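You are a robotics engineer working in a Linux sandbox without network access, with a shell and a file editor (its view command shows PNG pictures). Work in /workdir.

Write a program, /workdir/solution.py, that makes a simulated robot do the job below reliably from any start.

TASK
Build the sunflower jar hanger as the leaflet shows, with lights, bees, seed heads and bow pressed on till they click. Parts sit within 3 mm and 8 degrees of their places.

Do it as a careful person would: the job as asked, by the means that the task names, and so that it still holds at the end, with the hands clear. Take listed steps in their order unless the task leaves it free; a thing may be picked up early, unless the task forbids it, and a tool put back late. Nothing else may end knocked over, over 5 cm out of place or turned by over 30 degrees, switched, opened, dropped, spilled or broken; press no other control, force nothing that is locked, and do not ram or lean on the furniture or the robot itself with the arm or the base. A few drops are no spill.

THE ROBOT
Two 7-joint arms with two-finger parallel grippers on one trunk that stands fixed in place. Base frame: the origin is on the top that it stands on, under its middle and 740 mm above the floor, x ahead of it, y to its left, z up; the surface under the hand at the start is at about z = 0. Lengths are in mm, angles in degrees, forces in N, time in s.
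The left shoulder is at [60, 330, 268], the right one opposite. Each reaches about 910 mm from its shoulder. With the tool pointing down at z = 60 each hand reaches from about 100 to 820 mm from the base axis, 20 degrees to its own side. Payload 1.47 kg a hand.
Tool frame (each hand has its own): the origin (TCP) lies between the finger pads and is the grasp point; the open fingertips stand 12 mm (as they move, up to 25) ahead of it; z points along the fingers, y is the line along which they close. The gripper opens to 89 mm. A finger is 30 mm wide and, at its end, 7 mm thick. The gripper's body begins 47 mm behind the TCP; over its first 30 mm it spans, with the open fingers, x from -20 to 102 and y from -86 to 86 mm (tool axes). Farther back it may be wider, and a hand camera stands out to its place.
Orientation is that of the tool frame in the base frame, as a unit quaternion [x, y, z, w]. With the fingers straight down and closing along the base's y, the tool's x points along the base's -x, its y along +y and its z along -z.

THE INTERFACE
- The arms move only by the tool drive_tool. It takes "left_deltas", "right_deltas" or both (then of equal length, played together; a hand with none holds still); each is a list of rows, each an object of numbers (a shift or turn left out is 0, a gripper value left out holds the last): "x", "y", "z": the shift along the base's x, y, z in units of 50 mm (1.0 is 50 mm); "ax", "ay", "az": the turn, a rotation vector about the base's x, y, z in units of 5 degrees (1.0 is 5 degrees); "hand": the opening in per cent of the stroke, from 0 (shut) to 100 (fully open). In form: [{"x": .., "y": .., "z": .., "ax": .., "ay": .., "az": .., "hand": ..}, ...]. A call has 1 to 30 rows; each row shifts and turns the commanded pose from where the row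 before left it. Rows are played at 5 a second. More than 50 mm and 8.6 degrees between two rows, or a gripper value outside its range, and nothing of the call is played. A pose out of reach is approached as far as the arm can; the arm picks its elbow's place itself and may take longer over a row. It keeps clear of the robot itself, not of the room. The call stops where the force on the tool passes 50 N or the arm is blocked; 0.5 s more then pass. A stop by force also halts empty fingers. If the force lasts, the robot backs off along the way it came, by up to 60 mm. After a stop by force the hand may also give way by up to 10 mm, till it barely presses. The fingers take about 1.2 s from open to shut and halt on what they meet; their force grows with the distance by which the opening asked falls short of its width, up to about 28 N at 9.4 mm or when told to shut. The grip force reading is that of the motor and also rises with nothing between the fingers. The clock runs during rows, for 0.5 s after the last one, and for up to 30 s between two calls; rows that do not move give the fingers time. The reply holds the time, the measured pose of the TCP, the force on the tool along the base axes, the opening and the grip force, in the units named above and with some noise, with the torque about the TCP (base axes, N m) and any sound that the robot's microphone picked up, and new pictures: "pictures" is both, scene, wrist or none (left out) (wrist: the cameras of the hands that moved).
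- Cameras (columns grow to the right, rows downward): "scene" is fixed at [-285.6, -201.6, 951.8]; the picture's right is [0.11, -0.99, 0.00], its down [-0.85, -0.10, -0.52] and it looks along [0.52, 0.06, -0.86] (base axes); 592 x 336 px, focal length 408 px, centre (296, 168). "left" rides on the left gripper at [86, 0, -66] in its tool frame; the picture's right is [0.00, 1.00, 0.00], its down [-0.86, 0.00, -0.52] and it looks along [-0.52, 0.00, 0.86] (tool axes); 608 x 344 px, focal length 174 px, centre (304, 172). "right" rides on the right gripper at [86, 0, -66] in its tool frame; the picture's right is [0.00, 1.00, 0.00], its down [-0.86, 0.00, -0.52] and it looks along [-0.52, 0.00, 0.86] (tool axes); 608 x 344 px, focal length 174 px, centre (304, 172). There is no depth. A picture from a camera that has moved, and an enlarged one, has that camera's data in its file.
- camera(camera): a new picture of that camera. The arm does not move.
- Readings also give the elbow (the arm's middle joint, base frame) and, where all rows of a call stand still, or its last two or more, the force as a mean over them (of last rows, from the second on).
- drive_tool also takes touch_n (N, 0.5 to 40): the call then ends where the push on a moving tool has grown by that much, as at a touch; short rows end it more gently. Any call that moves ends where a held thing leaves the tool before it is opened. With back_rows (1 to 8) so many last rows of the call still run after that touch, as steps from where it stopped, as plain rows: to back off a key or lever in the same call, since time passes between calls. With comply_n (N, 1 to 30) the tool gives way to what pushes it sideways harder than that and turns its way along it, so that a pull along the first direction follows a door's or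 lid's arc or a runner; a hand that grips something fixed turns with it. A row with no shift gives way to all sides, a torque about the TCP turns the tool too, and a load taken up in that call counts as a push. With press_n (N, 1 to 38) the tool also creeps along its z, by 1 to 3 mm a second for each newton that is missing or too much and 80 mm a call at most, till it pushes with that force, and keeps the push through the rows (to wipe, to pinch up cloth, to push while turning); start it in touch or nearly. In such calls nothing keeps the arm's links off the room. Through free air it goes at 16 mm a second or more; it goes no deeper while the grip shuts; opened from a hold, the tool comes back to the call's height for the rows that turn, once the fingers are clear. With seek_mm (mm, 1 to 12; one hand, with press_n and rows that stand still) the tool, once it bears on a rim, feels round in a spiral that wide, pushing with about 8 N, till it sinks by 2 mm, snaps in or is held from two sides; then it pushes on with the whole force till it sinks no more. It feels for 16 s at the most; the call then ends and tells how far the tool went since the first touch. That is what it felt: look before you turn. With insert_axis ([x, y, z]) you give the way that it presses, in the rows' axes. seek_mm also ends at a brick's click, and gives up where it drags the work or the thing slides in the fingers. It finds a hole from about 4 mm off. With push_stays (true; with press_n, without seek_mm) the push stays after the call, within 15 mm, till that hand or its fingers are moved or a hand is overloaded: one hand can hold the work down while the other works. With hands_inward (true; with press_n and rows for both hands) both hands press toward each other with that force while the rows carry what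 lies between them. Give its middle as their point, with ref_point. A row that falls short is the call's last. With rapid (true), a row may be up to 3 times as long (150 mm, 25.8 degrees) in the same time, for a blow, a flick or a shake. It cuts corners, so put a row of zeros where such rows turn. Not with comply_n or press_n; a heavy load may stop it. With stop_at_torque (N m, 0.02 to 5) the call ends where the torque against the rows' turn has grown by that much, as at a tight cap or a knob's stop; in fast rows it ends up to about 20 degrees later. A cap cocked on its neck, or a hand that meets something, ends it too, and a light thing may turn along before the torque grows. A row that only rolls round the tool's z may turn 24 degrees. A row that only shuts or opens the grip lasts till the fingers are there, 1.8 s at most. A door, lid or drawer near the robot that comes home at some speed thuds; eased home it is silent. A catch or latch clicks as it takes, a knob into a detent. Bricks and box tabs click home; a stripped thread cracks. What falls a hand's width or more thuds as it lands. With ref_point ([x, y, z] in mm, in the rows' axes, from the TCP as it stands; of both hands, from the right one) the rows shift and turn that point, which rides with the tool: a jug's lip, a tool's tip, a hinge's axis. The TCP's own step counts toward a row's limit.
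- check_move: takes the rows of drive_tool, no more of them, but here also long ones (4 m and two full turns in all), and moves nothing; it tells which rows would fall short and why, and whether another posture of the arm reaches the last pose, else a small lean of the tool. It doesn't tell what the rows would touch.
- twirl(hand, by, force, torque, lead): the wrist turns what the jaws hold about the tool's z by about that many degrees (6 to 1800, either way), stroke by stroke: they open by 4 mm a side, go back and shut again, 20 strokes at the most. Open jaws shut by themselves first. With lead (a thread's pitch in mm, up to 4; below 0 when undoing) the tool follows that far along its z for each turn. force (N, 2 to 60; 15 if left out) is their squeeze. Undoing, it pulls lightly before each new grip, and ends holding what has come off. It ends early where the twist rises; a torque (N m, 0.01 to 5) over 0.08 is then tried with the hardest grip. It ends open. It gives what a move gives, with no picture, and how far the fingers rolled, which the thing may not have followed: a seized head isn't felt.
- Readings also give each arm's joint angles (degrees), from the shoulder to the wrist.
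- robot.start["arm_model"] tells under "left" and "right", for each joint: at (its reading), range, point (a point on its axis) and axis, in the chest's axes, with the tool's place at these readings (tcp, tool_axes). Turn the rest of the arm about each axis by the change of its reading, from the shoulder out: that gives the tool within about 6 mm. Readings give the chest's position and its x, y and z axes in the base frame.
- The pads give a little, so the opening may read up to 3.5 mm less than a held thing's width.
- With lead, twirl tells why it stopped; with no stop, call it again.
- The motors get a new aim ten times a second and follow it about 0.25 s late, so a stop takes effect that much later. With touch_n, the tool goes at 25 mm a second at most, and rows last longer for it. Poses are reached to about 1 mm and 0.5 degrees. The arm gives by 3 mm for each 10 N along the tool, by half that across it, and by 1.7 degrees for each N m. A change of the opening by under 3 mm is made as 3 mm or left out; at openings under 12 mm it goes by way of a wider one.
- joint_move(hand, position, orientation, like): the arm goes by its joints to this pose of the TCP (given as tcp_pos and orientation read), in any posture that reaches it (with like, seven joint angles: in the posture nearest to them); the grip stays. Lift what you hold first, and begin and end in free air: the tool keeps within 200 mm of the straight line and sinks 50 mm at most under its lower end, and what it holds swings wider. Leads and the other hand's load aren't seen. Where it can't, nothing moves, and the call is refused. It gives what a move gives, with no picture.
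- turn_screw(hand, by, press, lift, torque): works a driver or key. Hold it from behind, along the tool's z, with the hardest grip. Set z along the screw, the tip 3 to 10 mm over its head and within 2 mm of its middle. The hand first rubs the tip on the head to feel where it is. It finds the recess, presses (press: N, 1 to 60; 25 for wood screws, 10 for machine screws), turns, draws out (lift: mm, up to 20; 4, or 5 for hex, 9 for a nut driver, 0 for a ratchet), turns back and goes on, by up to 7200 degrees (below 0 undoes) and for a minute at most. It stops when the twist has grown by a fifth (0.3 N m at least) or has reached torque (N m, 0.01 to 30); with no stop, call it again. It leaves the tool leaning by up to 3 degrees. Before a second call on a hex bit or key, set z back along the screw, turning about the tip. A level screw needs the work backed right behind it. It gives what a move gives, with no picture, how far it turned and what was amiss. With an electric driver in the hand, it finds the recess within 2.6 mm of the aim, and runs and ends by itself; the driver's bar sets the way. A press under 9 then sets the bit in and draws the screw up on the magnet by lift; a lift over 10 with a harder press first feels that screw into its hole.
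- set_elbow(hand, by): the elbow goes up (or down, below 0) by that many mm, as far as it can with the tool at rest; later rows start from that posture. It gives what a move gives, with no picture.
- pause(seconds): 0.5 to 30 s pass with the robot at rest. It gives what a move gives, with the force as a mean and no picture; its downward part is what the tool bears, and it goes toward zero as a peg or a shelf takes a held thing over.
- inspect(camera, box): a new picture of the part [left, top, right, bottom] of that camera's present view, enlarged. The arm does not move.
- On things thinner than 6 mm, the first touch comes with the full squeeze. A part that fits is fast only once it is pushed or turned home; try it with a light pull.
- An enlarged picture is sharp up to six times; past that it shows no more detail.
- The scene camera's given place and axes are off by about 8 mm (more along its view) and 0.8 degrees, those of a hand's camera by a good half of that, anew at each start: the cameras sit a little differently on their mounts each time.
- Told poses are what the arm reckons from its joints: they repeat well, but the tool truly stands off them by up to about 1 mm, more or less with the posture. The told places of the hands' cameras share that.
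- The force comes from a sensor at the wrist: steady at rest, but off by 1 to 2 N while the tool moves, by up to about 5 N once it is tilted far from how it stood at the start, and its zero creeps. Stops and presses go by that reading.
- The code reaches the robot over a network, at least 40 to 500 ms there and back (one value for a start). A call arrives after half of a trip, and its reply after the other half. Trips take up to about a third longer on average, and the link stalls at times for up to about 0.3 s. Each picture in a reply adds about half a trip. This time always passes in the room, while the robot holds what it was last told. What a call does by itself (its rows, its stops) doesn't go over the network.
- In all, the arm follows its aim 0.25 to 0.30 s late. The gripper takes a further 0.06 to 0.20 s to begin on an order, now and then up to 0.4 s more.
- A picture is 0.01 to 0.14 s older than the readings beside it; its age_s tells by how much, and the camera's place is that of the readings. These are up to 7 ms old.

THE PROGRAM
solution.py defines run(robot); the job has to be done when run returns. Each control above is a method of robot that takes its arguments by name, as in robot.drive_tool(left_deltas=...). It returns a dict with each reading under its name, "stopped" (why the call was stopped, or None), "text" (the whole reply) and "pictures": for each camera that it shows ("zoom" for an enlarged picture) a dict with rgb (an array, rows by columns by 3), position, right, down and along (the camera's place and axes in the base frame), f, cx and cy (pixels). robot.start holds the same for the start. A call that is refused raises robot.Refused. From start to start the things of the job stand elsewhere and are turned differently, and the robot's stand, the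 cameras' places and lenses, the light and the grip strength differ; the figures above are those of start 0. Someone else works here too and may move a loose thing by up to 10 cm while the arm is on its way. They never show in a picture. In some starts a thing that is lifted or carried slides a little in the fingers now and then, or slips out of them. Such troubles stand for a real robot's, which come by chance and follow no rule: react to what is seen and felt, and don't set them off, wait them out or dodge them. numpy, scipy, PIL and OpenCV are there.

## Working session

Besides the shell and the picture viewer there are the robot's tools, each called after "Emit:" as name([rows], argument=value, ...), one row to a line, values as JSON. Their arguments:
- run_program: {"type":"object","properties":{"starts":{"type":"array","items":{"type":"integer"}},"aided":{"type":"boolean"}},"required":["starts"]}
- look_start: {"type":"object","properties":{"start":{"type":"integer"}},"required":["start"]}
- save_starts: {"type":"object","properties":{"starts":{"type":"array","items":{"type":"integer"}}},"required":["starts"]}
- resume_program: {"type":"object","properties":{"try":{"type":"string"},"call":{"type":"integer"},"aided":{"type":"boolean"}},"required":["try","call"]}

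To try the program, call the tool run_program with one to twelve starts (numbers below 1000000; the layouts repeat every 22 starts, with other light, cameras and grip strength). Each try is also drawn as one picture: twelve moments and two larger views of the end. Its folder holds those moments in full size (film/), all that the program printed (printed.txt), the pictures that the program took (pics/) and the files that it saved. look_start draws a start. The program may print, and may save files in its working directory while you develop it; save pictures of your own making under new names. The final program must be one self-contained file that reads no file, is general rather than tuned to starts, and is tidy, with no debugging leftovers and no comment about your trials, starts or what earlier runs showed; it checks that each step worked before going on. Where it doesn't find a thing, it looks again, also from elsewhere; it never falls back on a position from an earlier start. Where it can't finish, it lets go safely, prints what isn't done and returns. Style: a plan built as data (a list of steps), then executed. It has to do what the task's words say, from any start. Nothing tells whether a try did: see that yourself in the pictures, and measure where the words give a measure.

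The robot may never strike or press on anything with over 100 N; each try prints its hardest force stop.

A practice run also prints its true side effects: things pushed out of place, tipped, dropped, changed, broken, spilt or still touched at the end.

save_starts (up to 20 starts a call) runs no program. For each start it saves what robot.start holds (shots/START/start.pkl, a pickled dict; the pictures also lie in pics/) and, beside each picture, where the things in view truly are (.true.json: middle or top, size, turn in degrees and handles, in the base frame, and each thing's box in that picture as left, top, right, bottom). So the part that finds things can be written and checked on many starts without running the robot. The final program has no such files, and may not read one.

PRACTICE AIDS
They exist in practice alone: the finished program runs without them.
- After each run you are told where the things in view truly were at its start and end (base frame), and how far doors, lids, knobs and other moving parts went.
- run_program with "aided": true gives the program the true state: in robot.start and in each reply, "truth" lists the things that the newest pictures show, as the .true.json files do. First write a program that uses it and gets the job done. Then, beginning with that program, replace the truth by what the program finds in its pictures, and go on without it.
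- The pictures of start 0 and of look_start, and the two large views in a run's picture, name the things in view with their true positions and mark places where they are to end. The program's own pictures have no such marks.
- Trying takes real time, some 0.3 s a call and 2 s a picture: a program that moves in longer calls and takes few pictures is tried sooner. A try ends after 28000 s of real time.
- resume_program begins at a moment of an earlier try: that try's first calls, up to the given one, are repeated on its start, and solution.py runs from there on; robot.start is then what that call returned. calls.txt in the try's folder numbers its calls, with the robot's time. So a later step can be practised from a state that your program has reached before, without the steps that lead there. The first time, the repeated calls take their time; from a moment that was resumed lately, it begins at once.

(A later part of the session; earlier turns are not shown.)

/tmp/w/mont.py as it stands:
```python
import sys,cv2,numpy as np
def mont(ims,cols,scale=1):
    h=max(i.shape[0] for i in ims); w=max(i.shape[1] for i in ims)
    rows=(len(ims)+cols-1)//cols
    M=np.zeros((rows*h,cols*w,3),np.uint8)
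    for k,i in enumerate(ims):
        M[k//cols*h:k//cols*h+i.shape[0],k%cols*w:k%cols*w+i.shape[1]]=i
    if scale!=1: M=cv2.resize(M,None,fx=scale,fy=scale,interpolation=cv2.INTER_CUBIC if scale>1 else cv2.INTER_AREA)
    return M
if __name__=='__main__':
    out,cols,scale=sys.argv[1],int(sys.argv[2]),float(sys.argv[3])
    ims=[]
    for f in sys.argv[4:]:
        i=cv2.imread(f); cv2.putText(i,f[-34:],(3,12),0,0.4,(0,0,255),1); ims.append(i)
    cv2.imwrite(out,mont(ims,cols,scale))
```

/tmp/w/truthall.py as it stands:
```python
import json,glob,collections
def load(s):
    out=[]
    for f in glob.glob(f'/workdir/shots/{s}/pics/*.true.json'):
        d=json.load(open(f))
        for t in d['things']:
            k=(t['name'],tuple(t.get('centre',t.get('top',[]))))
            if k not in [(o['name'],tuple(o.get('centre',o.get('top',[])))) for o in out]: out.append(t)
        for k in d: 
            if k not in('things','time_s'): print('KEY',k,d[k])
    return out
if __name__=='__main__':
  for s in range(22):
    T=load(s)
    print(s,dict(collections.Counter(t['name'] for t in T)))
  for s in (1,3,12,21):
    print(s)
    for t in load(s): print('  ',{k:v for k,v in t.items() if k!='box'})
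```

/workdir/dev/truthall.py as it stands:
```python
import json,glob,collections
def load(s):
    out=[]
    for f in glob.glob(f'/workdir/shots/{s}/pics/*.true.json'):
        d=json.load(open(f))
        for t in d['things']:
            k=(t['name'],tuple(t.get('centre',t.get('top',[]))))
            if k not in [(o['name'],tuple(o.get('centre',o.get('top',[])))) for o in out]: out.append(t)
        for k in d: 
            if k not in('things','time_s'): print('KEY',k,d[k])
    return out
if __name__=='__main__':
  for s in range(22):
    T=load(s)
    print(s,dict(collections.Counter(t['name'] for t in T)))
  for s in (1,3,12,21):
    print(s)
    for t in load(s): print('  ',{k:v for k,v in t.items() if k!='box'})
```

```bash
cd /workdir; cat dev/kit.py; grep -n "^class \|^def \|    def " solution.py | sed -n 1,200p
```

```text
import sys,pickle,time,glob,os; sys.path.insert(0,'/workdir/dev')
from main import *
import truthall
from mont import mont
np.set_printoptions(suppress=True,linewidth=200,precision=2)
def pack(p):
    return dict(jpg=cv2.imencode('.jpg',p.rgb,[cv2.IMWRITE_JPEG_QUALITY,96,cv2.IMWRITE_JPEG_SAMPLING_FACTOR,cv2.IMWRITE_JPEG_SAMPLING_FACTOR_444])[1],hid=cv2.imencode('.png',p.hidden)[1],camera=p.camera,f=p.f,centre=p.centre,hand=p.hand,tool=p.tool,opening=p.opening,white=p.white)
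def unpack(d):
    return Picture(cv2.imdecode(d['jpg'],1),d['camera'],d['f'],d['centre'],d['hand'],d['tool'],d['opening'],d['white'],cv2.imdecode(d['hid'],0))
def overlay(p,things,scale=1,margin=10,crop=True):
    q=p.crop(np.vstack([t.points for t in things]),margin,1e9) if crop else p
    if q is None: return np.zeros((10,10,3),np.uint8)
    im=cv2.resize(q.rgb[...,::-1],None,fx=scale,fy=scale,interpolation=cv2.INTER_CUBIC if scale>=1 else cv2.INTER_AREA)
    for t in things:
        for a in edges(q,t.kind.shape,t.pose,2.5)[1]: cv2.circle(im,tuple(np.int32(((a+0.5)*scale-0.5)*16)),10,(255,0,255),-1,cv2.LINE_AA,4)
    return im
class Fake:
    Refused=Exception
    def __init__(s,n): s.start=pickle.load(open(f'/workdir/shots/{n}/start.pkl','rb'))
class Logged:
    "wraps the robot: writes every call to log.txt"
    def __init__(s,robot): s.r=robot; s.start=robot.start; s.Refused=robot.Refused; s.f=open('log.txt','w'); s.n=0; s.truth={}; s.maxf=0
    def __getattr__(s,name):
        def f(**k):
            short={a:(np.round(b,1).tolist() if a in('position','like') else (len(b),{x:round(y,3) for x,y in b[0].items() if y}) if 'deltas' in a else b) for a,b in k.items() if a!='orientation'}
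            try: r=getattr(s.r,name)(**k)
            except s.Refused as e: print('REFUSED',name,short,e,file=s.f,flush=True); raise
            s.n+=1; h=k.get('hand') or ('left' if 'left_deltas' in k else 'right' if 'right_deltas' in k else None)
            print(s.n,r.get('t'),name,short,*([r[h+'_tcp_pos'],'q',r[h+'_joint angles'],'F',r[h+'_wrist_force'],'w',r[h+'_grip_width']] if h else []),(r.get('stopped') or '')[:70],r.get('heard',''),file=s.f,flush=True)
            if h: s.maxf=max(s.maxf,r[h+'_wrist_force'][2])
            if name in('camera','inspect'):
                for t in r.get('truth',[]): s.truth[(t['name'],*t.get('centre',[]))]=t
            return r
        return f
17:class Trouble(Exception):
21:class Dropped(Trouble):
25:class Missing(Trouble):
29:class Refusal(Trouble):
42:def about(axis, degrees):
54:def pose(position=(0, 0, 0), R=np.eye(3)):
60:def flat(x=0.0, y=0.0, z=0.0, yaw=0.0):
64:def twist(v):
69:def inverse(T):
73:def apply(T, points):
78:def raised(T, by, slant=0.0):
85:def difference(A, B):
92:def apart(A, B):
98:def norm(v):
102:def unit(v):
106:def wrap(degrees, period=360.0):
110:def yaw_of(T):
114:def levelled(T):
119:def lean_of(T):
124:def downward(yaw, tilt=0.0):
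146:def oval(rx, ry=None, at=(0, 0), count=28):
151:def rounded(x0, x1, half, r):
158:def level(outline, z):
162:def turned(outline, degrees):
166:def slab(outline, z0, z1, paint, layer=0, side=None):
172:def lathe(profile, paint, layer=0, at=(0, 0)):
177:def spots(places, radius, z, paint, layer):
181:def holes(places, radius, top=None):
186:class Shape:
189:    def __init__(self, pieces):
200:    def above(self, z):
205:    def resting(self, R):
210:    def cloud(self):
223:def leaf_shape():
229:def plate_shape():
236:def band_shape():
240:def ring_shape(radius, paint):
246:def head_shape(radius, paint):
251:def bee_shape():
262:def light_shape():
267:def bow_shape():
289:def board_shape():
290:    def pin(at, radius, top, paint, foot=BOARD_TOP):
307:def rack_shape():
312:def fingertip(opening):
327:class Hold:
339:    def suits(self, opening):
344:    def tools(self, cramped=False):
358:class Kind:
370:    def rests(self):
375:    def leanings(self):
379:    def yaws(self, step):
384:    def alike(self, T):
389:def fallen_holds(kind, holds, sides=(), across=()):
435:class Thing:
440:    def points(self):
444:    def cloud(self):
448:    def middle(self):
453:    def foot(self):
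458:    def top(self):
462:    def rest(self):
467:    def lies_level(self):
470:    def covers(self, point):
475:    def bears(self, other):
506:def hand_balls(opening):
519:def chain(hand, q):
534:def link_balls(frames, places):
539:def follow(hand, q, goal, steps=4):
551:def give(hand, q):
558:def slack(q):
563:def postures(hand, tools, least_slack):
598:def awkwardness(q):
614:def gap_between(a, radii_a, b, radii_b):
620:class Space:
623:    def __init__(self, hand, leaflet, other_balls, things, opening, load=None, refused=(), ease=0.0):
632:    def from_room(self, centres, radii):
645:    def from_things(self, centres, radii):
652:    def hand_gap(self, tools):
667:    def arm_gap(self, q):
683:    def gap(self, q):
688:    def height(self, tools):
693:    def reach(self, tools, near=None, rise=HOVER, slant=0.0):
733:    def route(self, start, goal):
740:        def toward(a, b):
766:def joint_distance(a, b):
770:def explore(start, goal, aims, toward):
772:    def grow(ways, aim):
786:def shortest_way(nodes, toward):
804:def short_legs(hand, a, b):
816:class Picture:
829:    def __post_init__(self):
834:    def colours(self):
838:    def crop(self, points, margin, finest):
854:    def from_above(self, low, high, z=6.0, step=1.0):
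865:    def matrix(self):
869:    def project(self, points):
874:    def rays(self, pixels):
878:    def at_height(self, pixels, z):
882:    def scale(self, points):
886:    def shows(self, pixels, border=2):
893:    def hide(self, points):
900:    def hide_fingers(self, margin):
908:    def hide_balls(self, balls):
913:def box(low, high, margin=0.0):
921:def sample(image, pixels):
929:def blur(image, sigma):
933:def smooth(image, sigma):
939:def greyish(colours, within):
955:def on_leaflet(u, v):
960:def leaflet_matcher(pictures, middle, step):
962:    def slopes(a, combine=np.subtract):
973:    def score(places):
985:def find_leaflet(pictures, near=None):
1006:def misfit(colours, paint, gloom=1.0):
1013:def draw(picture, shape, T):
1027:def edges(picture, shape, T, spacing=4.0):
1049:def edge_profiles(picture, pixels, normals, inside, outside, reach):
1059:    def suits(colours, paint):
1068:def fit(pictures, shape, place, doubt, reaches=(4.0, 1.5, 0.7)):
1114:def refine(pictures, thing, doubt, reaches, sunk=0.0):
1123:def right_way_up(picture, thing):
1142:class Map:
1145:    def __init__(self, picture, low, high, step, of_interest=None, fallen=()):
1158:    def cost(self, paint):
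1164:    def paints(self, thing):
1167:    def explain(self, thing):
1175:    def ignore(self, points):
1180:    def sees(self, points):
1184:    def patches(self, least):
1193:    def matches(self, kind, rest, patch):
1218:    def slid(self, thing, up):
1223:    def settle(self, thing):
1230:    def floor(self, thing):
1236:    def credit(self, found):
1244:    def best_fit(self, guesses, doubt):
1257:    def fit_aslant(self, thing, quality):
1270:    def recognise(self, patch):
1293:    def things(self, others, expected=()):
1318:def distinct(poses, count):
1327:def rough_boards(picture):
1341:class Body:
1344:    def __init__(self, robot):
1349:    def call(self, control, **arguments):
1362:    def tool(self, hand):
1366:    def joints(self, hand):
1369:    def opening(self, hand):
1372:    def force(self, hand):
1375:    def balls(self, hand, q=None):
1383:    def shift(self, hand, change, step=25.0, opening=None, rest=0, **options):
1392:    def move(self, hand, goal, **options):
1395:    def grip(self, hand, opening):
1399:    def swing(self, hand, q, splits=3):
1409:    def picture(self, data, hand, subject=None):
1428:    def look(self, hand, subject=None):
1433:    def enlarge(self, whole, points=None, margin=0.0, zoom=6.0, tiles=1):
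1471:class Mover(Body):
1474:    def __init__(self, robot):
1479:    def obstacles(self, without):
1483:    def load(self, hand):
1487:    def space(self, hand):
1492:    def space_for(self, hand, opening, without=()):
1498:    def go(self, hand, q):
1509:    def take_way(self, hand, q):
1525:    def travel(self, hand, q, opening=None):
1532:    def rise(self, hand):
1538:    def park(self, hand, needed=FIXED_BALLS[-1:]):
1540:        def hindrance(q):
1558:    def view(self, hand, point, distance, slopes=(0, 15, 30), yaws=AROUND):
1575:class Scout(Mover):
1578:    def __init__(self, robot):
1586:    def fitted(self):
1589:    def obstacles(self, without):
1598:    def get_bearings(self):
1617:    def calibrate(self, hand):
1635:        def place(x, picture):
1645:    def find_board(self, whole):
1651:    def sight_board(self, whole, near, covered=()):
1666:    def on_table(self, points, past_foot=-3):
1672:    def lay_out_cells(self):
1681:    def take_stock(self, whole, middle, radius, tiles=1, slant=2.0, covered=()):
1683:        def of_interest(points):
1721:    def suspect(self, points, spread, doubt):
1726:    def lose(self, kind, place, spread):
1731:    def survey(self, target=None):
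1761:class Step:
1770:class Transfer:
1784:def can_set_down(tools):
1791:def hanging(way):
1797:def sweeps(thing, way):
1818:def tipping(thing, tool):
1836:class Planner(Scout):
1839:    def costs(self, space, poses, tools, per_degree=1 / 15, slant=0.0):
1845:    def grips(self, thing, without=()):
1864:    def seat_costs(self, step, hand, tools, without):
1869:    def spots(self, thing):
1882:    def grips_to_seat(self, step, thing):
1892:    def grips_to_right(self, thing):
1902:    def by_way_of_table(self, ways, rest, onward=None):
1925:    def aside(self, ways):
1930:    def tip_over(self, ways):
```

```bash
cd /workdir; sed -n 150,620p solution.py
```

```text
def rounded(x0, x1, half, r):
    """A rectangle with rounded corners."""
    arcs = [np.roll(oval(r, count=48), -12 * k, 0)[:13] + corner for k, corner in enumerate(
        [(x1 - r, half - r), (x0 + r, half - r), (x0 + r, r - half), (x1 - r, r - half)])]
    return np.vstack([np.r_[np.linspace(arcs[k - 1][-1], arcs[k][0], 10)[1:-1], arcs[k]] for k in range(4)])


def level(outline, z):
    return np.c_[outline, np.full(len(outline), float(z))]


def turned(outline, degrees):
    return outline @ about(2, degrees)[:2, :2].T


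def slab(outline, z0, z1, paint, layer=0, side=None):
    """The sides and the top face of a flat convex body."""
    return [(np.vstack([level(outline, z0), level(outline, z1)]), side or paint, layer),
            (level(outline, z1), paint, layer + 1)]


def lathe(profile, paint, layer=0, at=(0, 0)):
    """A round body, given by radii and heights."""
    return [(np.vstack([level(oval(r, at=at), z) for r, z in profile]), paint, layer)]


def spots(places, radius, z, paint, layer):
    return [(level(oval(radius, at=at), z), paint, layer) for at in places]


def holes(places, radius, top=None):
    """Holes in a thing's underside, which go through if its top is given."""
    return spots(places, radius, 0, "hole", -2) + (spots(places, radius, top, "hole", 4) if top else [])


class Shape:
    """A thing as convex pieces (points, paint, layer); from above a later layer covers an earlier one."""

    def __init__(self, pieces):
        self.pieces = pieces
        self.points = np.vstack([piece[0] for piece in pieces])
        self.first = np.cumsum([0] + [len(piece[0]) for piece in pieces])
        self.middles = np.array([(piece[0].min(0) + piece[0].max(0)) / 2 for piece in pieces])
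        self.paints = np.array([list(PAINTS).index(piece[1]) for piece in pieces] + [-1])
        self.layers = np.array([piece[2] for piece in pieces] + [-1])
        self.radius, self.height = norm(self.points[:, :2]).max(), self.points[:, 2].max()
        self.outline = ConvexHull(self.points[:, :2])
        self.area = self.outline.volume

    def above(self, z):
        """The shape without what lies under that height."""
        floor = [-np.inf, -np.inf, z]
        return Shape([(np.maximum(points, floor), paint, layer) for points, paint, layer in self.pieces])

    def resting(self, R):
        """The pose in which the shape, turned so, rests on the level z = 0."""
        return pose((0, 0, -(self.points @ R[2]).min()), R)

    @cached_property
    def cloud(self):
        """Points that cover the thing from above and from the sides."""
        rows = []
        for points, _, _ in self.pieces:
            low, high = points.min(0), points.max(0)
            hull = ConvexHull(points[:, :2])
            grid = np.mgrid[low[0]:high[0]:3, low[1]:high[1]:3].reshape(2, -1).T
            rows.append(level(grid[(grid @ hull.equations[:, :2].T + hull.equations[:, 2]).max(1) < 0], high[2]))
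            rows += [level(points[hull.vertices, :2], z) for z in np.arange(high[2], low[2], -6)]
        rows = np.vstack(rows)
        return rows[np.unique(np.round(rows / 2), axis=0, return_index=True)[1]]


def leaf_shape():
    x = np.linspace(-29.7, 29.7, 21)
    y = np.sqrt(40.75 ** 2 - x ** 2) - 27.9
    return Shape(slab(np.vstack([np.c_[x, y], np.c_[x, -y]]), 0, 9, "green") + holes([(-12, 0), (12, 0)], 3, 9))


def plate_shape():
    outline = np.vstack([turned(oval(2.0, at=(28.7, 0), count=24)[[-2, -1, 0, 1, 2]], 30 + 60 * k) for k in range(6)])
    dots = [(-16.2, 6.3), (-16.2, -13.0), (6.8, -19.0), (10.0, 0.0)]
    return Shape(slab(outline, 0, 9, "honey", side="raffia") + spots(dots, 5.7, 9, "pink", 2)
                 + holes([(-21, -9), (-21, 9)], 2.4, 9))


def band_shape():
    return Shape(slab(rounded(-16, 16, 75, 5.3), 0.3, 11, "raffia") + holes([(0, -42), (0, 42)], 3.45, 11))


def ring_shape(radius, paint):
    petal = radius * np.array([[0, 0], [0.7605, -0.1736], [0.9, -0.1], [1, 0], [0.9, 0.1], [0.7605, 0.1736]])
    pieces = [piece for k in range(14) for piece in slab(turned(petal, k * 360 / 14), 0, 3, paint)]
    return Shape(pieces + slab(oval(12), 3, 12, paint, 2) + holes([(0, 0)], 3.4, 12))


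def head_shape(radius, paint):
    return Shape(lathe([(radius, 0)], paint, -1) + lathe([(radius, 0), (radius, 9.3)], paint)
                 + lathe([(radius, 9.3), (radius - 3, 12)], paint, 1) + holes([(0, 0)], 3.3))


def bee_shape():
    cuts, pieces = [-16, -10.55, -7.1, -3.85, 3.9, 7.45, 11.55, 16], []
    for k, ends in enumerate(zip(cuts, cuts[1:])):
        rim = np.vstack([np.sqrt(1 - (x / 16) ** 2) * oval(8.4, 5)[:15] @ [[0, 1, 0], [0, 0, 1]] + [x, 0, 9]
                         for x in np.linspace(*ends, 7)])
        pieces.append((np.vstack([rim, rim * [1, 1, 0]]), ("black", "ochre")[k % 2], 0))
    wing = turned(oval(7.5, 3.65), 28) + (1, 4.8)
    wings = [(np.vstack([level(wing, 13.5), level(wing, 14.7)]) * [1, side, 1], "white", 1) for side in (-1, 1)]
    return Shape(pieces + wings + holes([(0, 0)], 2.1))


def light_shape():
    dome = [(6.55 * np.cos(a), 27.6 + 6.55 * np.sin(a)) for a in np.linspace(0, 1.5, 6)]
    return Shape(lathe([(5.1, 0), (6, 1.2), (6, 23.8)], "white") + lathe([(6.35, 23.8)] + dome, "cream"))


def bow_shape():
    along = np.array([0.04, 0.2, 0.4, 0.6, 0.75, 0.87, 0.95, 0.99, 1])
    half, top = 11.8 - 5.4 * (1 - along) ** 1.7, 6.6 * np.sqrt(1 - (2 * along ** 1.62 - 1) ** 2)
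    loop = np.vstack([np.c_[a * half, 6.15 + 22.85 * along, 7.8 + b * top] for a in (-1, 1) for b in (-1, 1)])
    pieces = [(np.array([[6.5, 2, 3.6], [5, 8.7, 3.6], [27.1, 19, 2.9], point]), "check", 0)
              for point in ([28.1, 27.4, 2.9], [35.1, 15.8, 2.9])]
    for k, x in enumerate(range(-15, 15, 5)):
        stripe = loop[np.tile(half, 4) > min(abs(x), abs(x + 5))]
        pieces.append((np.clip(stripe, [x, 0, 0], [x + 5, 50, 50]), ("check", "black")[k % 2], 1 + (0 < k < 5)))
    return Shape([(cloth * [1, side, 1], paint, layer) for cloth, paint, layer in pieces for side in (-1, 1)]
                 + lathe([(8, 0), (8, 12.4), (5.05, 16.3)], "gold", 2) + spots([(0, 0)], 5.05, 16.3, "gold", 3))


BOARD_TOP = 12.0
LIGHT_HOLES = [(-56, 84), (36, 91), (136, 80), (-24, -86), (72, -88)]
BAND_PINS = [(-139, 42), (-139, -42)]
PLATE_PINS = [(-103, -43), (-103, -61)]
BEE_PINS = [(-70, 14), (-22, -40), (134, -76)]
LEAF_PLACES = [(68, 64, 20), (124, 22, 62), (34, -58, 15)]
POSTS = {"large": (2, 36), "small": (90, -32)}


def board_shape():
    def pin(at, radius, top, paint, foot=BOARD_TOP):
        return lathe([(radius, foot), (radius, top - 1.2), (radius - 0.8, top)], paint, 4, at)

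    body, neck = rounded(-112.3, 160, 105, 37), rounded(-160, -90, 70, 6.5)
    pieces = slab(body, 0, BOARD_TOP, "blue") + slab(neck, 0, BOARD_TOP, "blue")
    pieces += spots(LIGHT_HOLES, 6, BOARD_TOP, "hole", 2)
    pieces += pin(BAND_PINS[0], 3, 29, "wood") + pin(BAND_PINS[1], 3, 23, "wood")
    for at in PLATE_PINS + BEE_PINS:
        pieces += pin(at, 1.85, 20.7 if at in PLATE_PINS else 17.3, "brass")
    for x, y, yaw in LEAF_PLACES:
        for at in turned(np.array([[-12, 0], [12, 0]]), yaw) + (x, y):
            pieces += pin(at, 2.45, 20.8, "wood")
    for at in POSTS.values():
        pieces += slab(oval(14, at=at), BOARD_TOP, 22, "wood", 2) + pin(at, 3, 53, "wood", 22)
    return Shape(pieces)


def rack_shape():
    sockets = [(0, y) for y in range(-72, 73, 36)]
    return Shape(slab(rounded(-20, 20, 90, 3), 0, 16, "wood") + spots(sockets, 6.5, 16, "hole", 2))


def fingertip(opening):
    """How far the fingertips stand ahead of the TCP."""
    return np.sqrt(55.0 ** 2 - (opening / 2 - 8.5) ** 2) - 29.8


STROKE = 88.9
UPRIGHT = np.eye(4)
# Further grips for where there is little room: the tool's tilt, the share of the play used, and mm higher up.
CRAMPED_GRIPS = [*((tilt, 0, 0) for tilt in (7, -7, 20, -21, 35, -35, 44, -52)),
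                 (0, 0, 3), (0, 0, 5.5), (14, 0, 2), (-14, 0, 2),
                 *((tilt, aside, 0) for tilt in (0, 8, -8) for aside in (0.6, -0.6, 1, -1)),
                 (-58, 1, 0), (-58, 1, 1.7)]


@dataclass(eq=False)
class Hold:
    """A way to grip a thing that rests on a level surface."""
    width: float
    jaws: tuple  # yaws of the hand
    band: tuple  # heights between which the pads bear on it
    at: tuple = (0.0, 0.0)
    tilts: tuple = (0, 14, -14, 27, -28, -42)
    rest: np.ndarray = field(default_factory=lambda: UPRIGHT)
    yields: float = 0.0  # by how much it may be squashed
    play: float = 10.0  # how far the pads may stand off the middle
    cost: float = 0.0

    def suits(self, opening):
        """Whether shut fingers that stand this far apart may be holding it."""
        return self.width - 7 - self.yields < opening < self.width + 3

    @cache
    def tools(self, cramped=False):
        """The tool's poses, in the thing's frame."""
        x, z = np.mgrid[-15:16, 0:38].reshape(2, -1)
        tools = []
        for tilt, aside, higher in [(tilt, 0, 0) for tilt in self.tilts] + CRAMPED_GRIPS * bool(cramped):
            for R in (downward(yaw, tilt) for yaw in self.jaws):
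                pad = np.c_[x, 0 * x, fingertip(self.width) - z] @ R.T
                height = self.band[0] + higher - pad[:, 2].min()
                bearing = pad[pad[:, 2] + height < self.band[1], :2].mean(0) + aside * self.play * R[:2, 0]
                tools.append(inverse(self.rest) @ pose((*(self.at - bearing), height), R))
        return np.array(tools)


@dataclass(eq=False)
class Kind:
    """A sort of thing, and how it is recognised and handled."""
    name: str
    shape: Shape
    turns: int  # into how many like sectors it falls about its upright axis; 0 if it is round
    clear: float  # share of its edges that a good picture shows
    holds: tuple = ()
    guesses: int = 1  # how many turns of it look much alike
    deck: float = 0.0  # height of its top, if other things can lie on it
    patterned: bool = False  # whether only a pattern tells its top from its underside

    @cached_property
    def rests(self):
        """The ways in which it may lie on a level surface."""
        return list({id(rest): rest for rest in [UPRIGHT, *(hold.rest for hold in self.holds)]}.values())

    @cached_property
    def leanings(self):
        """Ways in which it may lean on something."""
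        return [self.shape.resting(about(0, tilt)) for tilt in (35.0, 62.0, 145.0)]

    def yaws(self, step):
        """Turns that differ in looks, about step degrees apart."""
        period = 360 / self.turns if self.turns else step
        return np.linspace(0, period, max(round(period / step), 1), endpoint=False)

    def alike(self, T):
        """The poses in which it would lie just as in T."""
        return np.array([T @ flat(yaw=yaw) for yaw in np.linspace(0, 360, self.turns or 12, endpoint=False)])


def fallen_holds(kind, holds, sides=(), across=()):
    """These holds for a thing on its back; and for one on these sides, with the fingers across these widths."""
    tilts, back = (0, 20, -20, 36, -45, -64), kind.shape.resting(about(0, 180.0))
    holds = [replace(hold, band=(1.8, kind.shape.height), tilts=tilts, rest=back, cost=0)
             for hold in holds if hold.width < STROKE]
    for rest in map(kind.shape.resting, about(0, sides)):
        at = apply(rest, 0.6 * kind.shape.height * UP)
        band = max(at[2] - 11, 1.8), at[2] + 4
        holds += [Hold(width, (yaw, yaw + 180), band, at[:2], tilts, rest) for width, yaw in across]
    return tuple(holds)


AROUND = tuple(range(0, 360, 30))
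LYING = flat(z=6.2) @ pose(R=about(1, 89.0)) @ flat(z=-27.5)
BOARD = Kind("board", board_shape(), 1, 0.72, (Hold(28, AROUND, (14, 22), POSTS["large"]),), 2, BOARD_TOP)
RACK = Kind("rack", rack_shape(), 2, 0.72, deck=16)
LEAF = Kind("leaf", leaf_shape(), 2, 0.9, (
    Hold(26, (0, 180), (1.8, 9), play=18), Hold(60, (90, 270), (1.8, 9), cost=4)), patterned=True)
PLATE = Kind("plate", plate_shape(), 1, 0.78, (Hold(54, tuple(range(30, 360, 60)), (1.8, 9)),), 6, deck=9)
BAND = Kind("band", band_shape(), 2, 0.85, (Hold(32, (90, 270), (1.8, 11), play=40),), deck=11, patterned=True)
BEE = Kind("bee", bee_shape(), 1, 0.77, (
    Hold(19, (0, 180), (1.8, 14), play=13), Hold(31, (65, 90, 115, 245, 270, 295), (1.8, 12), cost=4)), 4)
LIGHT = Kind("light", light_shape(), 0, 0.66, (
    Hold(13, AROUND, (14, 32)),
    Hold(13, (0, 180), (1.2, 12.4), (-3.8, 0), (25, 22, 0, -25, -45, -65), LYING),
    Hold(34, (90, 270), (1.2, 12.4), (-10.5, 0), (0, 25, -25, -45, -60), LYING, cost=2)), 18)
RINGS = {(size, paint): Kind(f"{size} {paint} ring", ring_shape(radius, paint), 14, 0.77,
                             (Hold(24, tuple(np.arange(14) * 360 / 14), (4.6, 12)),), deck=3, patterned=True)
         for size, paint, radius in [("large", "orange", 47.6), ("large", "yellow", 39.7),
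                                     ("small", "orange", 35.7), ("small", "yellow", 28.7)]}
HEADS = {size: Kind(f"{paint} seed head", head_shape(radius, paint), 0, 0.93, (Hold(2 * radius, AROUND, (1.8, 9.3)),),
                    patterned=True)
         for size, paint, radius in [("large", "red", 18), ("small", "brown", 14.1)]}
BOW = Kind("bow", bow_shape(), 1, 0.62, (
    Hold(20, (90, 270), (6, 14), yields=7), Hold(58, (0, 180), (4, 12), (-4, 0), yields=10, cost=4)), 6)
for flat_part in (LEAF, PLATE, BAND, BOW):
    flat_part.holds += fallen_holds(flat_part, flat_part.holds)
for ring in RINGS.values():
    ring.holds += fallen_holds(ring, [replace(ring.holds[0], width=1.95 * ring.shape.radius)])
for head in HEADS.values():
    head.holds += fallen_holds(head, head.holds, [90], [(head.holds[0].width, 90)])
BEE.holds += fallen_holds(BEE, BEE.holds, [90, -90], [(31, 90), (15, 0)])
LOOSE_KINDS = [RACK, LEAF, PLATE, BAND, BEE, LIGHT, BOW, *RINGS.values(), *HEADS.values()]


@dataclass(eq=False)
class Thing:
    kind: Kind
    pose: np.ndarray

    @property
    def points(self):
        return apply(self.pose, self.kind.shape.points)

    @property
    def cloud(self):
        return apply(self.pose, self.kind.shape.cloud)

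    @property
    def middle(self):
        points = self.points
        return (points.min(0) + points.max(0)) / 2

    @property
    def foot(self):
        points = self.points
        return points[np.argmin(points[:, 2])]

    @property
    def top(self):
        return self.pose[2, 3] + self.kind.deck

    @property
    def rest(self):
        """The way of lying that is nearest to its pose."""
        return max(self.kind.rests, key=lambda rest: rest[2, :3] @ self.pose[2, :3])

    @property
    def lies_level(self):
        return self.rest[2, :3] @ self.pose[2, :3] > 0.999

    def covers(self, point):
        """Whether the point lies over or under the thing."""
        sides = self.kind.shape.outline.equations
        return (sides[:, :2] @ apply(inverse(self.pose), point)[:2] + sides[:, 2]).max() < 0

    def bears(self, other):
        """Whether the other thing lies on this one."""
        return other.middle[2] > self.middle[2] + 4 and self.covers(other.middle)


# ---------------------------------------------------------------- the robot's build

HANDS = ("left", "right")
OTHER = {"left": "right", "right": "left"}
SHOULDER = {"left": np.array([60.0, 330.0, 268.0]), "right": np.array([60.0, -330.0, 268.0])}
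SENSE = {"left": np.array([-1, 1, -1, 1, -1, 1, -1]), "right": np.ones(7)}
AXES = (2, 1, 2, 1, 2, 1, 2)
LINKS = np.array([[0, 0, 0], [0, 0, 0], [52.5, 0, 293], [-77.5, 0, 342.5], [0, 0, 0], [-76, 0, 247], [0, 0, 0]])
LIMITS = np.array([[-175, 175], [-116, 118], [-175, 175], [30, 181], [-175, 175], [-95, 178], [-175, 175]])
TOOL_AXES = about(2, 180.0)
CAMERA_MOUNT = pose((86, 0, -66), about(1, -31.1) @ about(2, 90.0))

# Balls that fill the links: joint that carries it, centre from that joint, radius.
ARM_BALLS = np.array([
    [0, 0, 55, 0, 62], [0, 0, -55, 0, 62], [1, 0, 50, 90, 58], [1, 0, -50, 90, 58], [1, 0, 0, 170, 56],
    [2, 25, 0, 235, 60], [3, 0, 50, 0, 66], [3, 0, -50, 0, 66], [3, -60, 45, 60, 66], [3, -60, -45, 60, 66],
    [3, -77, 0, 130, 52], [3, -77, 0, 195, 50], [4, 0, 40, -80, 48], [4, 0, -40, -80, 48],
    [4, 0, 45, 0, 50], [4, 0, -45, 0, 50], [5, -76, 0, -10, 52], [5, -76, 0, 50, 48]])
SHOULDER_BALLS, WRIST_BALLS = slice(0, 5), slice(12, 18)
FIXED_BALLS = np.array(
    [[60 + x, y, z, r] for y in (-330, 330) for x, z, r in
     [(-2, 3, 75), (20, 58, 73), (8, 100, 68), (8, 140, 66), (0, 190, 66), (-80, 30, 40)]]
    + [[0, 0, z, 58] for z in (10, 50)] + [[x, 0, 103, 34] for x in (-85, -45, 0, 42)]
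    + [[-9 - 152 * k, 0, 113 + 600 * k, 34] for k in np.linspace(0, 1, 15)] + [[-130, 0, 860, 110]])


def hand_balls(opening):
    """Balls that fill the hand (tool frame): those of the finger pads, and the others."""
    tip, y = fingertip(opening), opening / 2
    pads = [[x, s * (y + 3.5), tip - z, 3.8] for s in (-1, 1) for x in (-11.5, -4, 4, 11.5) for z in (3.8, 11)]
    pads += [[x, s * (y + 5.5), tip - z, 6.5] for s in (-1, 1) for x in (-9, 0, 9) for z in (20, 32)]
    rest = [[0, s * dy, z, r] for s in (-1, 1) for dy, z, r in [
        (y + 12, tip - 46, 15), (y + 23, tip - 62, 17), (y + 38, tip - 73, 15),
        (30, -72, 28), (y / 2 + 30, -85, 22), (16, -105, 36)]]
    rest += [[-42, side, z, 17] for side in (-7, 7) for z in (-91, -107)] + [[0, 44, -163, 11]]
    rest += [[0, 0, -135, 46], [0, 0, -165, 42], [90, 0, -82, 25], [66, 0, -100, 10], [48, 0, -113, 10]]
    return np.array(pads), np.array(rest, float)


def chain(hand, q):
    """Axes and places of the seven joints, and the tool's pose, for rows of joint angles."""
    q = np.atleast_2d(q) * SENSE[hand]
    R, p = np.eye(3), np.tile(SHOULDER[hand], (len(q), 1))
    frames, places = [], []
    for i in range(7):
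        R = R @ about(AXES[i], q[:, i])
        frames.append(R)
        places.append(p)
        p = p + R @ LINKS[i]
    T = np.tile(np.eye(4), (len(q), 1, 1))
    T[:, :3, :3], T[:, :3, 3] = R @ TOOL_AXES, p
    return np.stack(frames, 1), np.stack(places, 1), T


def link_balls(frames, places):
    joint = ARM_BALLS[:, 0]
    return places[:, joint] + np.einsum("nkij,kj->nki", frames[:, joint], ARM_BALLS[:, 1:4])


def follow(hand, q, goal, steps=4):
    """The joint angles to which a straight move leads: the arm takes the least joint motion."""
    q = np.array(q, float, ndmin=2)
    for left in [*range(steps, 0, -1), 1, 1]:
        frames, places, T = chain(hand, q)
        axes = frames[:, range(7), :, AXES].swapaxes(0, 1) * SENSE[hand][:, None]
        J = np.concatenate([np.cross(axes, T[:, None, :3, 3] - places) / 1000, axes], -1)
        error = difference(T, goal) * np.repeat([1e-3, np.pi / 180], 3) / left
        q += np.degrees(J @ np.linalg.solve(J.swapaxes(1, 2) @ J + 1e-5 * np.eye(6), error[..., None]))[..., 0]
    return q


def give(hand, q):
    """How far the tool gives way for each newton on it, as a matrix."""
    frames, places, (T,) = chain(hand, q)
    J = np.cross(frames[0, range(7), :, AXES], T[:3, 3] - places[0]) / 1000
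    return J.T @ J + 0.12 * np.eye(3) + 0.16 * np.outer(T[:3, 2], T[:3, 2])


def slack(q):
    """Degrees left to the nearest joint limit."""
    return np.minimum(q - LIMITS[:, 0], LIMITS[:, 1] - q).min(-1)


def postures(hand, tools, least_slack):
    """Joint angles that reach the tool poses, and for each row the index of its pose."""
    upper, fore = LINKS[2], LINKS[3]
    rolls = np.arange(-168.0, 169.0, 6.0)
    index, q7 = np.repeat(np.arange(len(tools)), len(rolls)), np.tile(rolls, len(tools))
    R6 = tools[index, :3, :3] @ TOOL_AXES @ about(2, -q7)
    wrist = tools[index, :3, 3] - R6 @ LINKS[5] - SHOULDER[hand]
    bend = (norm(wrist) ** 2 - upper @ upper - fore @ fore) / (2 * norm(upper) * norm(fore))
    q4 = np.degrees(np.arccos(np.clip(bend, -1, 1)) + np.arctan2(upper[0], upper[2]) - np.arctan2(fore[0], fore[2]))
    line = unit(upper + about(1, q4) @ fore)
    across = np.cross([0, 1.0, 0], line)
    forearm = about(1, q4) @ UP
    w = unit(wrist)
    slope = np.sum(R6[:, :, 1] * w, -1)
    e1 = unit(R6[:, :, 1] - slope[:, None] * w)
    cos = -np.sum(forearm * line, -1) * slope / (np.sum(forearm * across, -1) * np.sqrt(1.000001 - slope ** 2))
    k = np.flatnonzero((np.abs(bend) < 1) & (np.abs(cos) < 1))
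    rows = []
    for side in (1, -1):
        n = cos[k, None] * e1[k] + side * np.sqrt(1 - cos[k, None] ** 2) * np.cross(w[k], e1[k])
        R3 = (np.stack([n, np.cross(w[k], n), w[k]], -1)
              @ np.stack([across[k], np.cross(line[k], across[k]), line[k]], 1))
        rest = (R3 @ about(1, q4[k])).swapaxes(1, 2) @ R6[k]
        for s in (1, -1):
            q = np.degrees(np.column_stack([
                np.arctan2(s * R3[:, 1, 2], s * R3[:, 0, 2]), s * np.arccos(np.clip(R3[:, 2, 2], -1, 1)),
                np.arctan2(s * R3[:, 2, 1], -s * R3[:, 2, 0]), np.radians(q4[k]),
                np.arctan2(-rest[:, 0, 1], rest[:, 1, 1]), np.arctan2(-rest[:, 2, 0], rest[:, 2, 2]),
                np.radians(q7[k])]))
            rows.append(q * SENSE[hand])
    q, index = np.concatenate(rows), np.tile(index[k], 4)
    keep = (slack(q) > least_slack) & (np.abs(q[:, 2]) < 110) & (np.abs(q[:, 4]) < 150)
    return q[keep], index[keep]


def awkwardness(q):
    """Low for a posture with the elbow up and not far back, away from the limits and from full stretch."""
    return ((q[:, 2] / 70) ** 2 + (q[:, 4] / 110) ** 2 + np.maximum(25 - slack(q), 0) / 15
            + np.maximum(q[:, 1] - 60, 0) / 40 + np.maximum(-45 - q[:, 1], 0) / 15)


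# ---------------------------------------------------------------- free space and paths

LEAFLET_SIZE, LEAFLET_LEAN = (428.0, 306.0), 30.0
# The work place as seen from the middle of the leaflet's foot (x into the leaflet, y to its left).
TABLE = ((-590.0, 205.0), (-650.0, 650.0))
WALLS = np.array([[-1.0, 0.0, 205.0], [0.0, 1.0, 765.0]])
HOVER = 60.0
RANDOM = np.random.default_rng(0)


def gap_between(a, radii_a, b, radii_b):
    """Least gap between two sets of balls, for each row of a."""
    squared = (a ** 2).sum(-1)[..., None] + (b ** 2).sum(-1)[..., None, :] - 2 * a @ np.swapaxes(b, -1, -2)
    return (np.sqrt(np.maximum(squared, 0)) - radii_a[:, None] - radii_b).min((-1, -2))


class Space:
```

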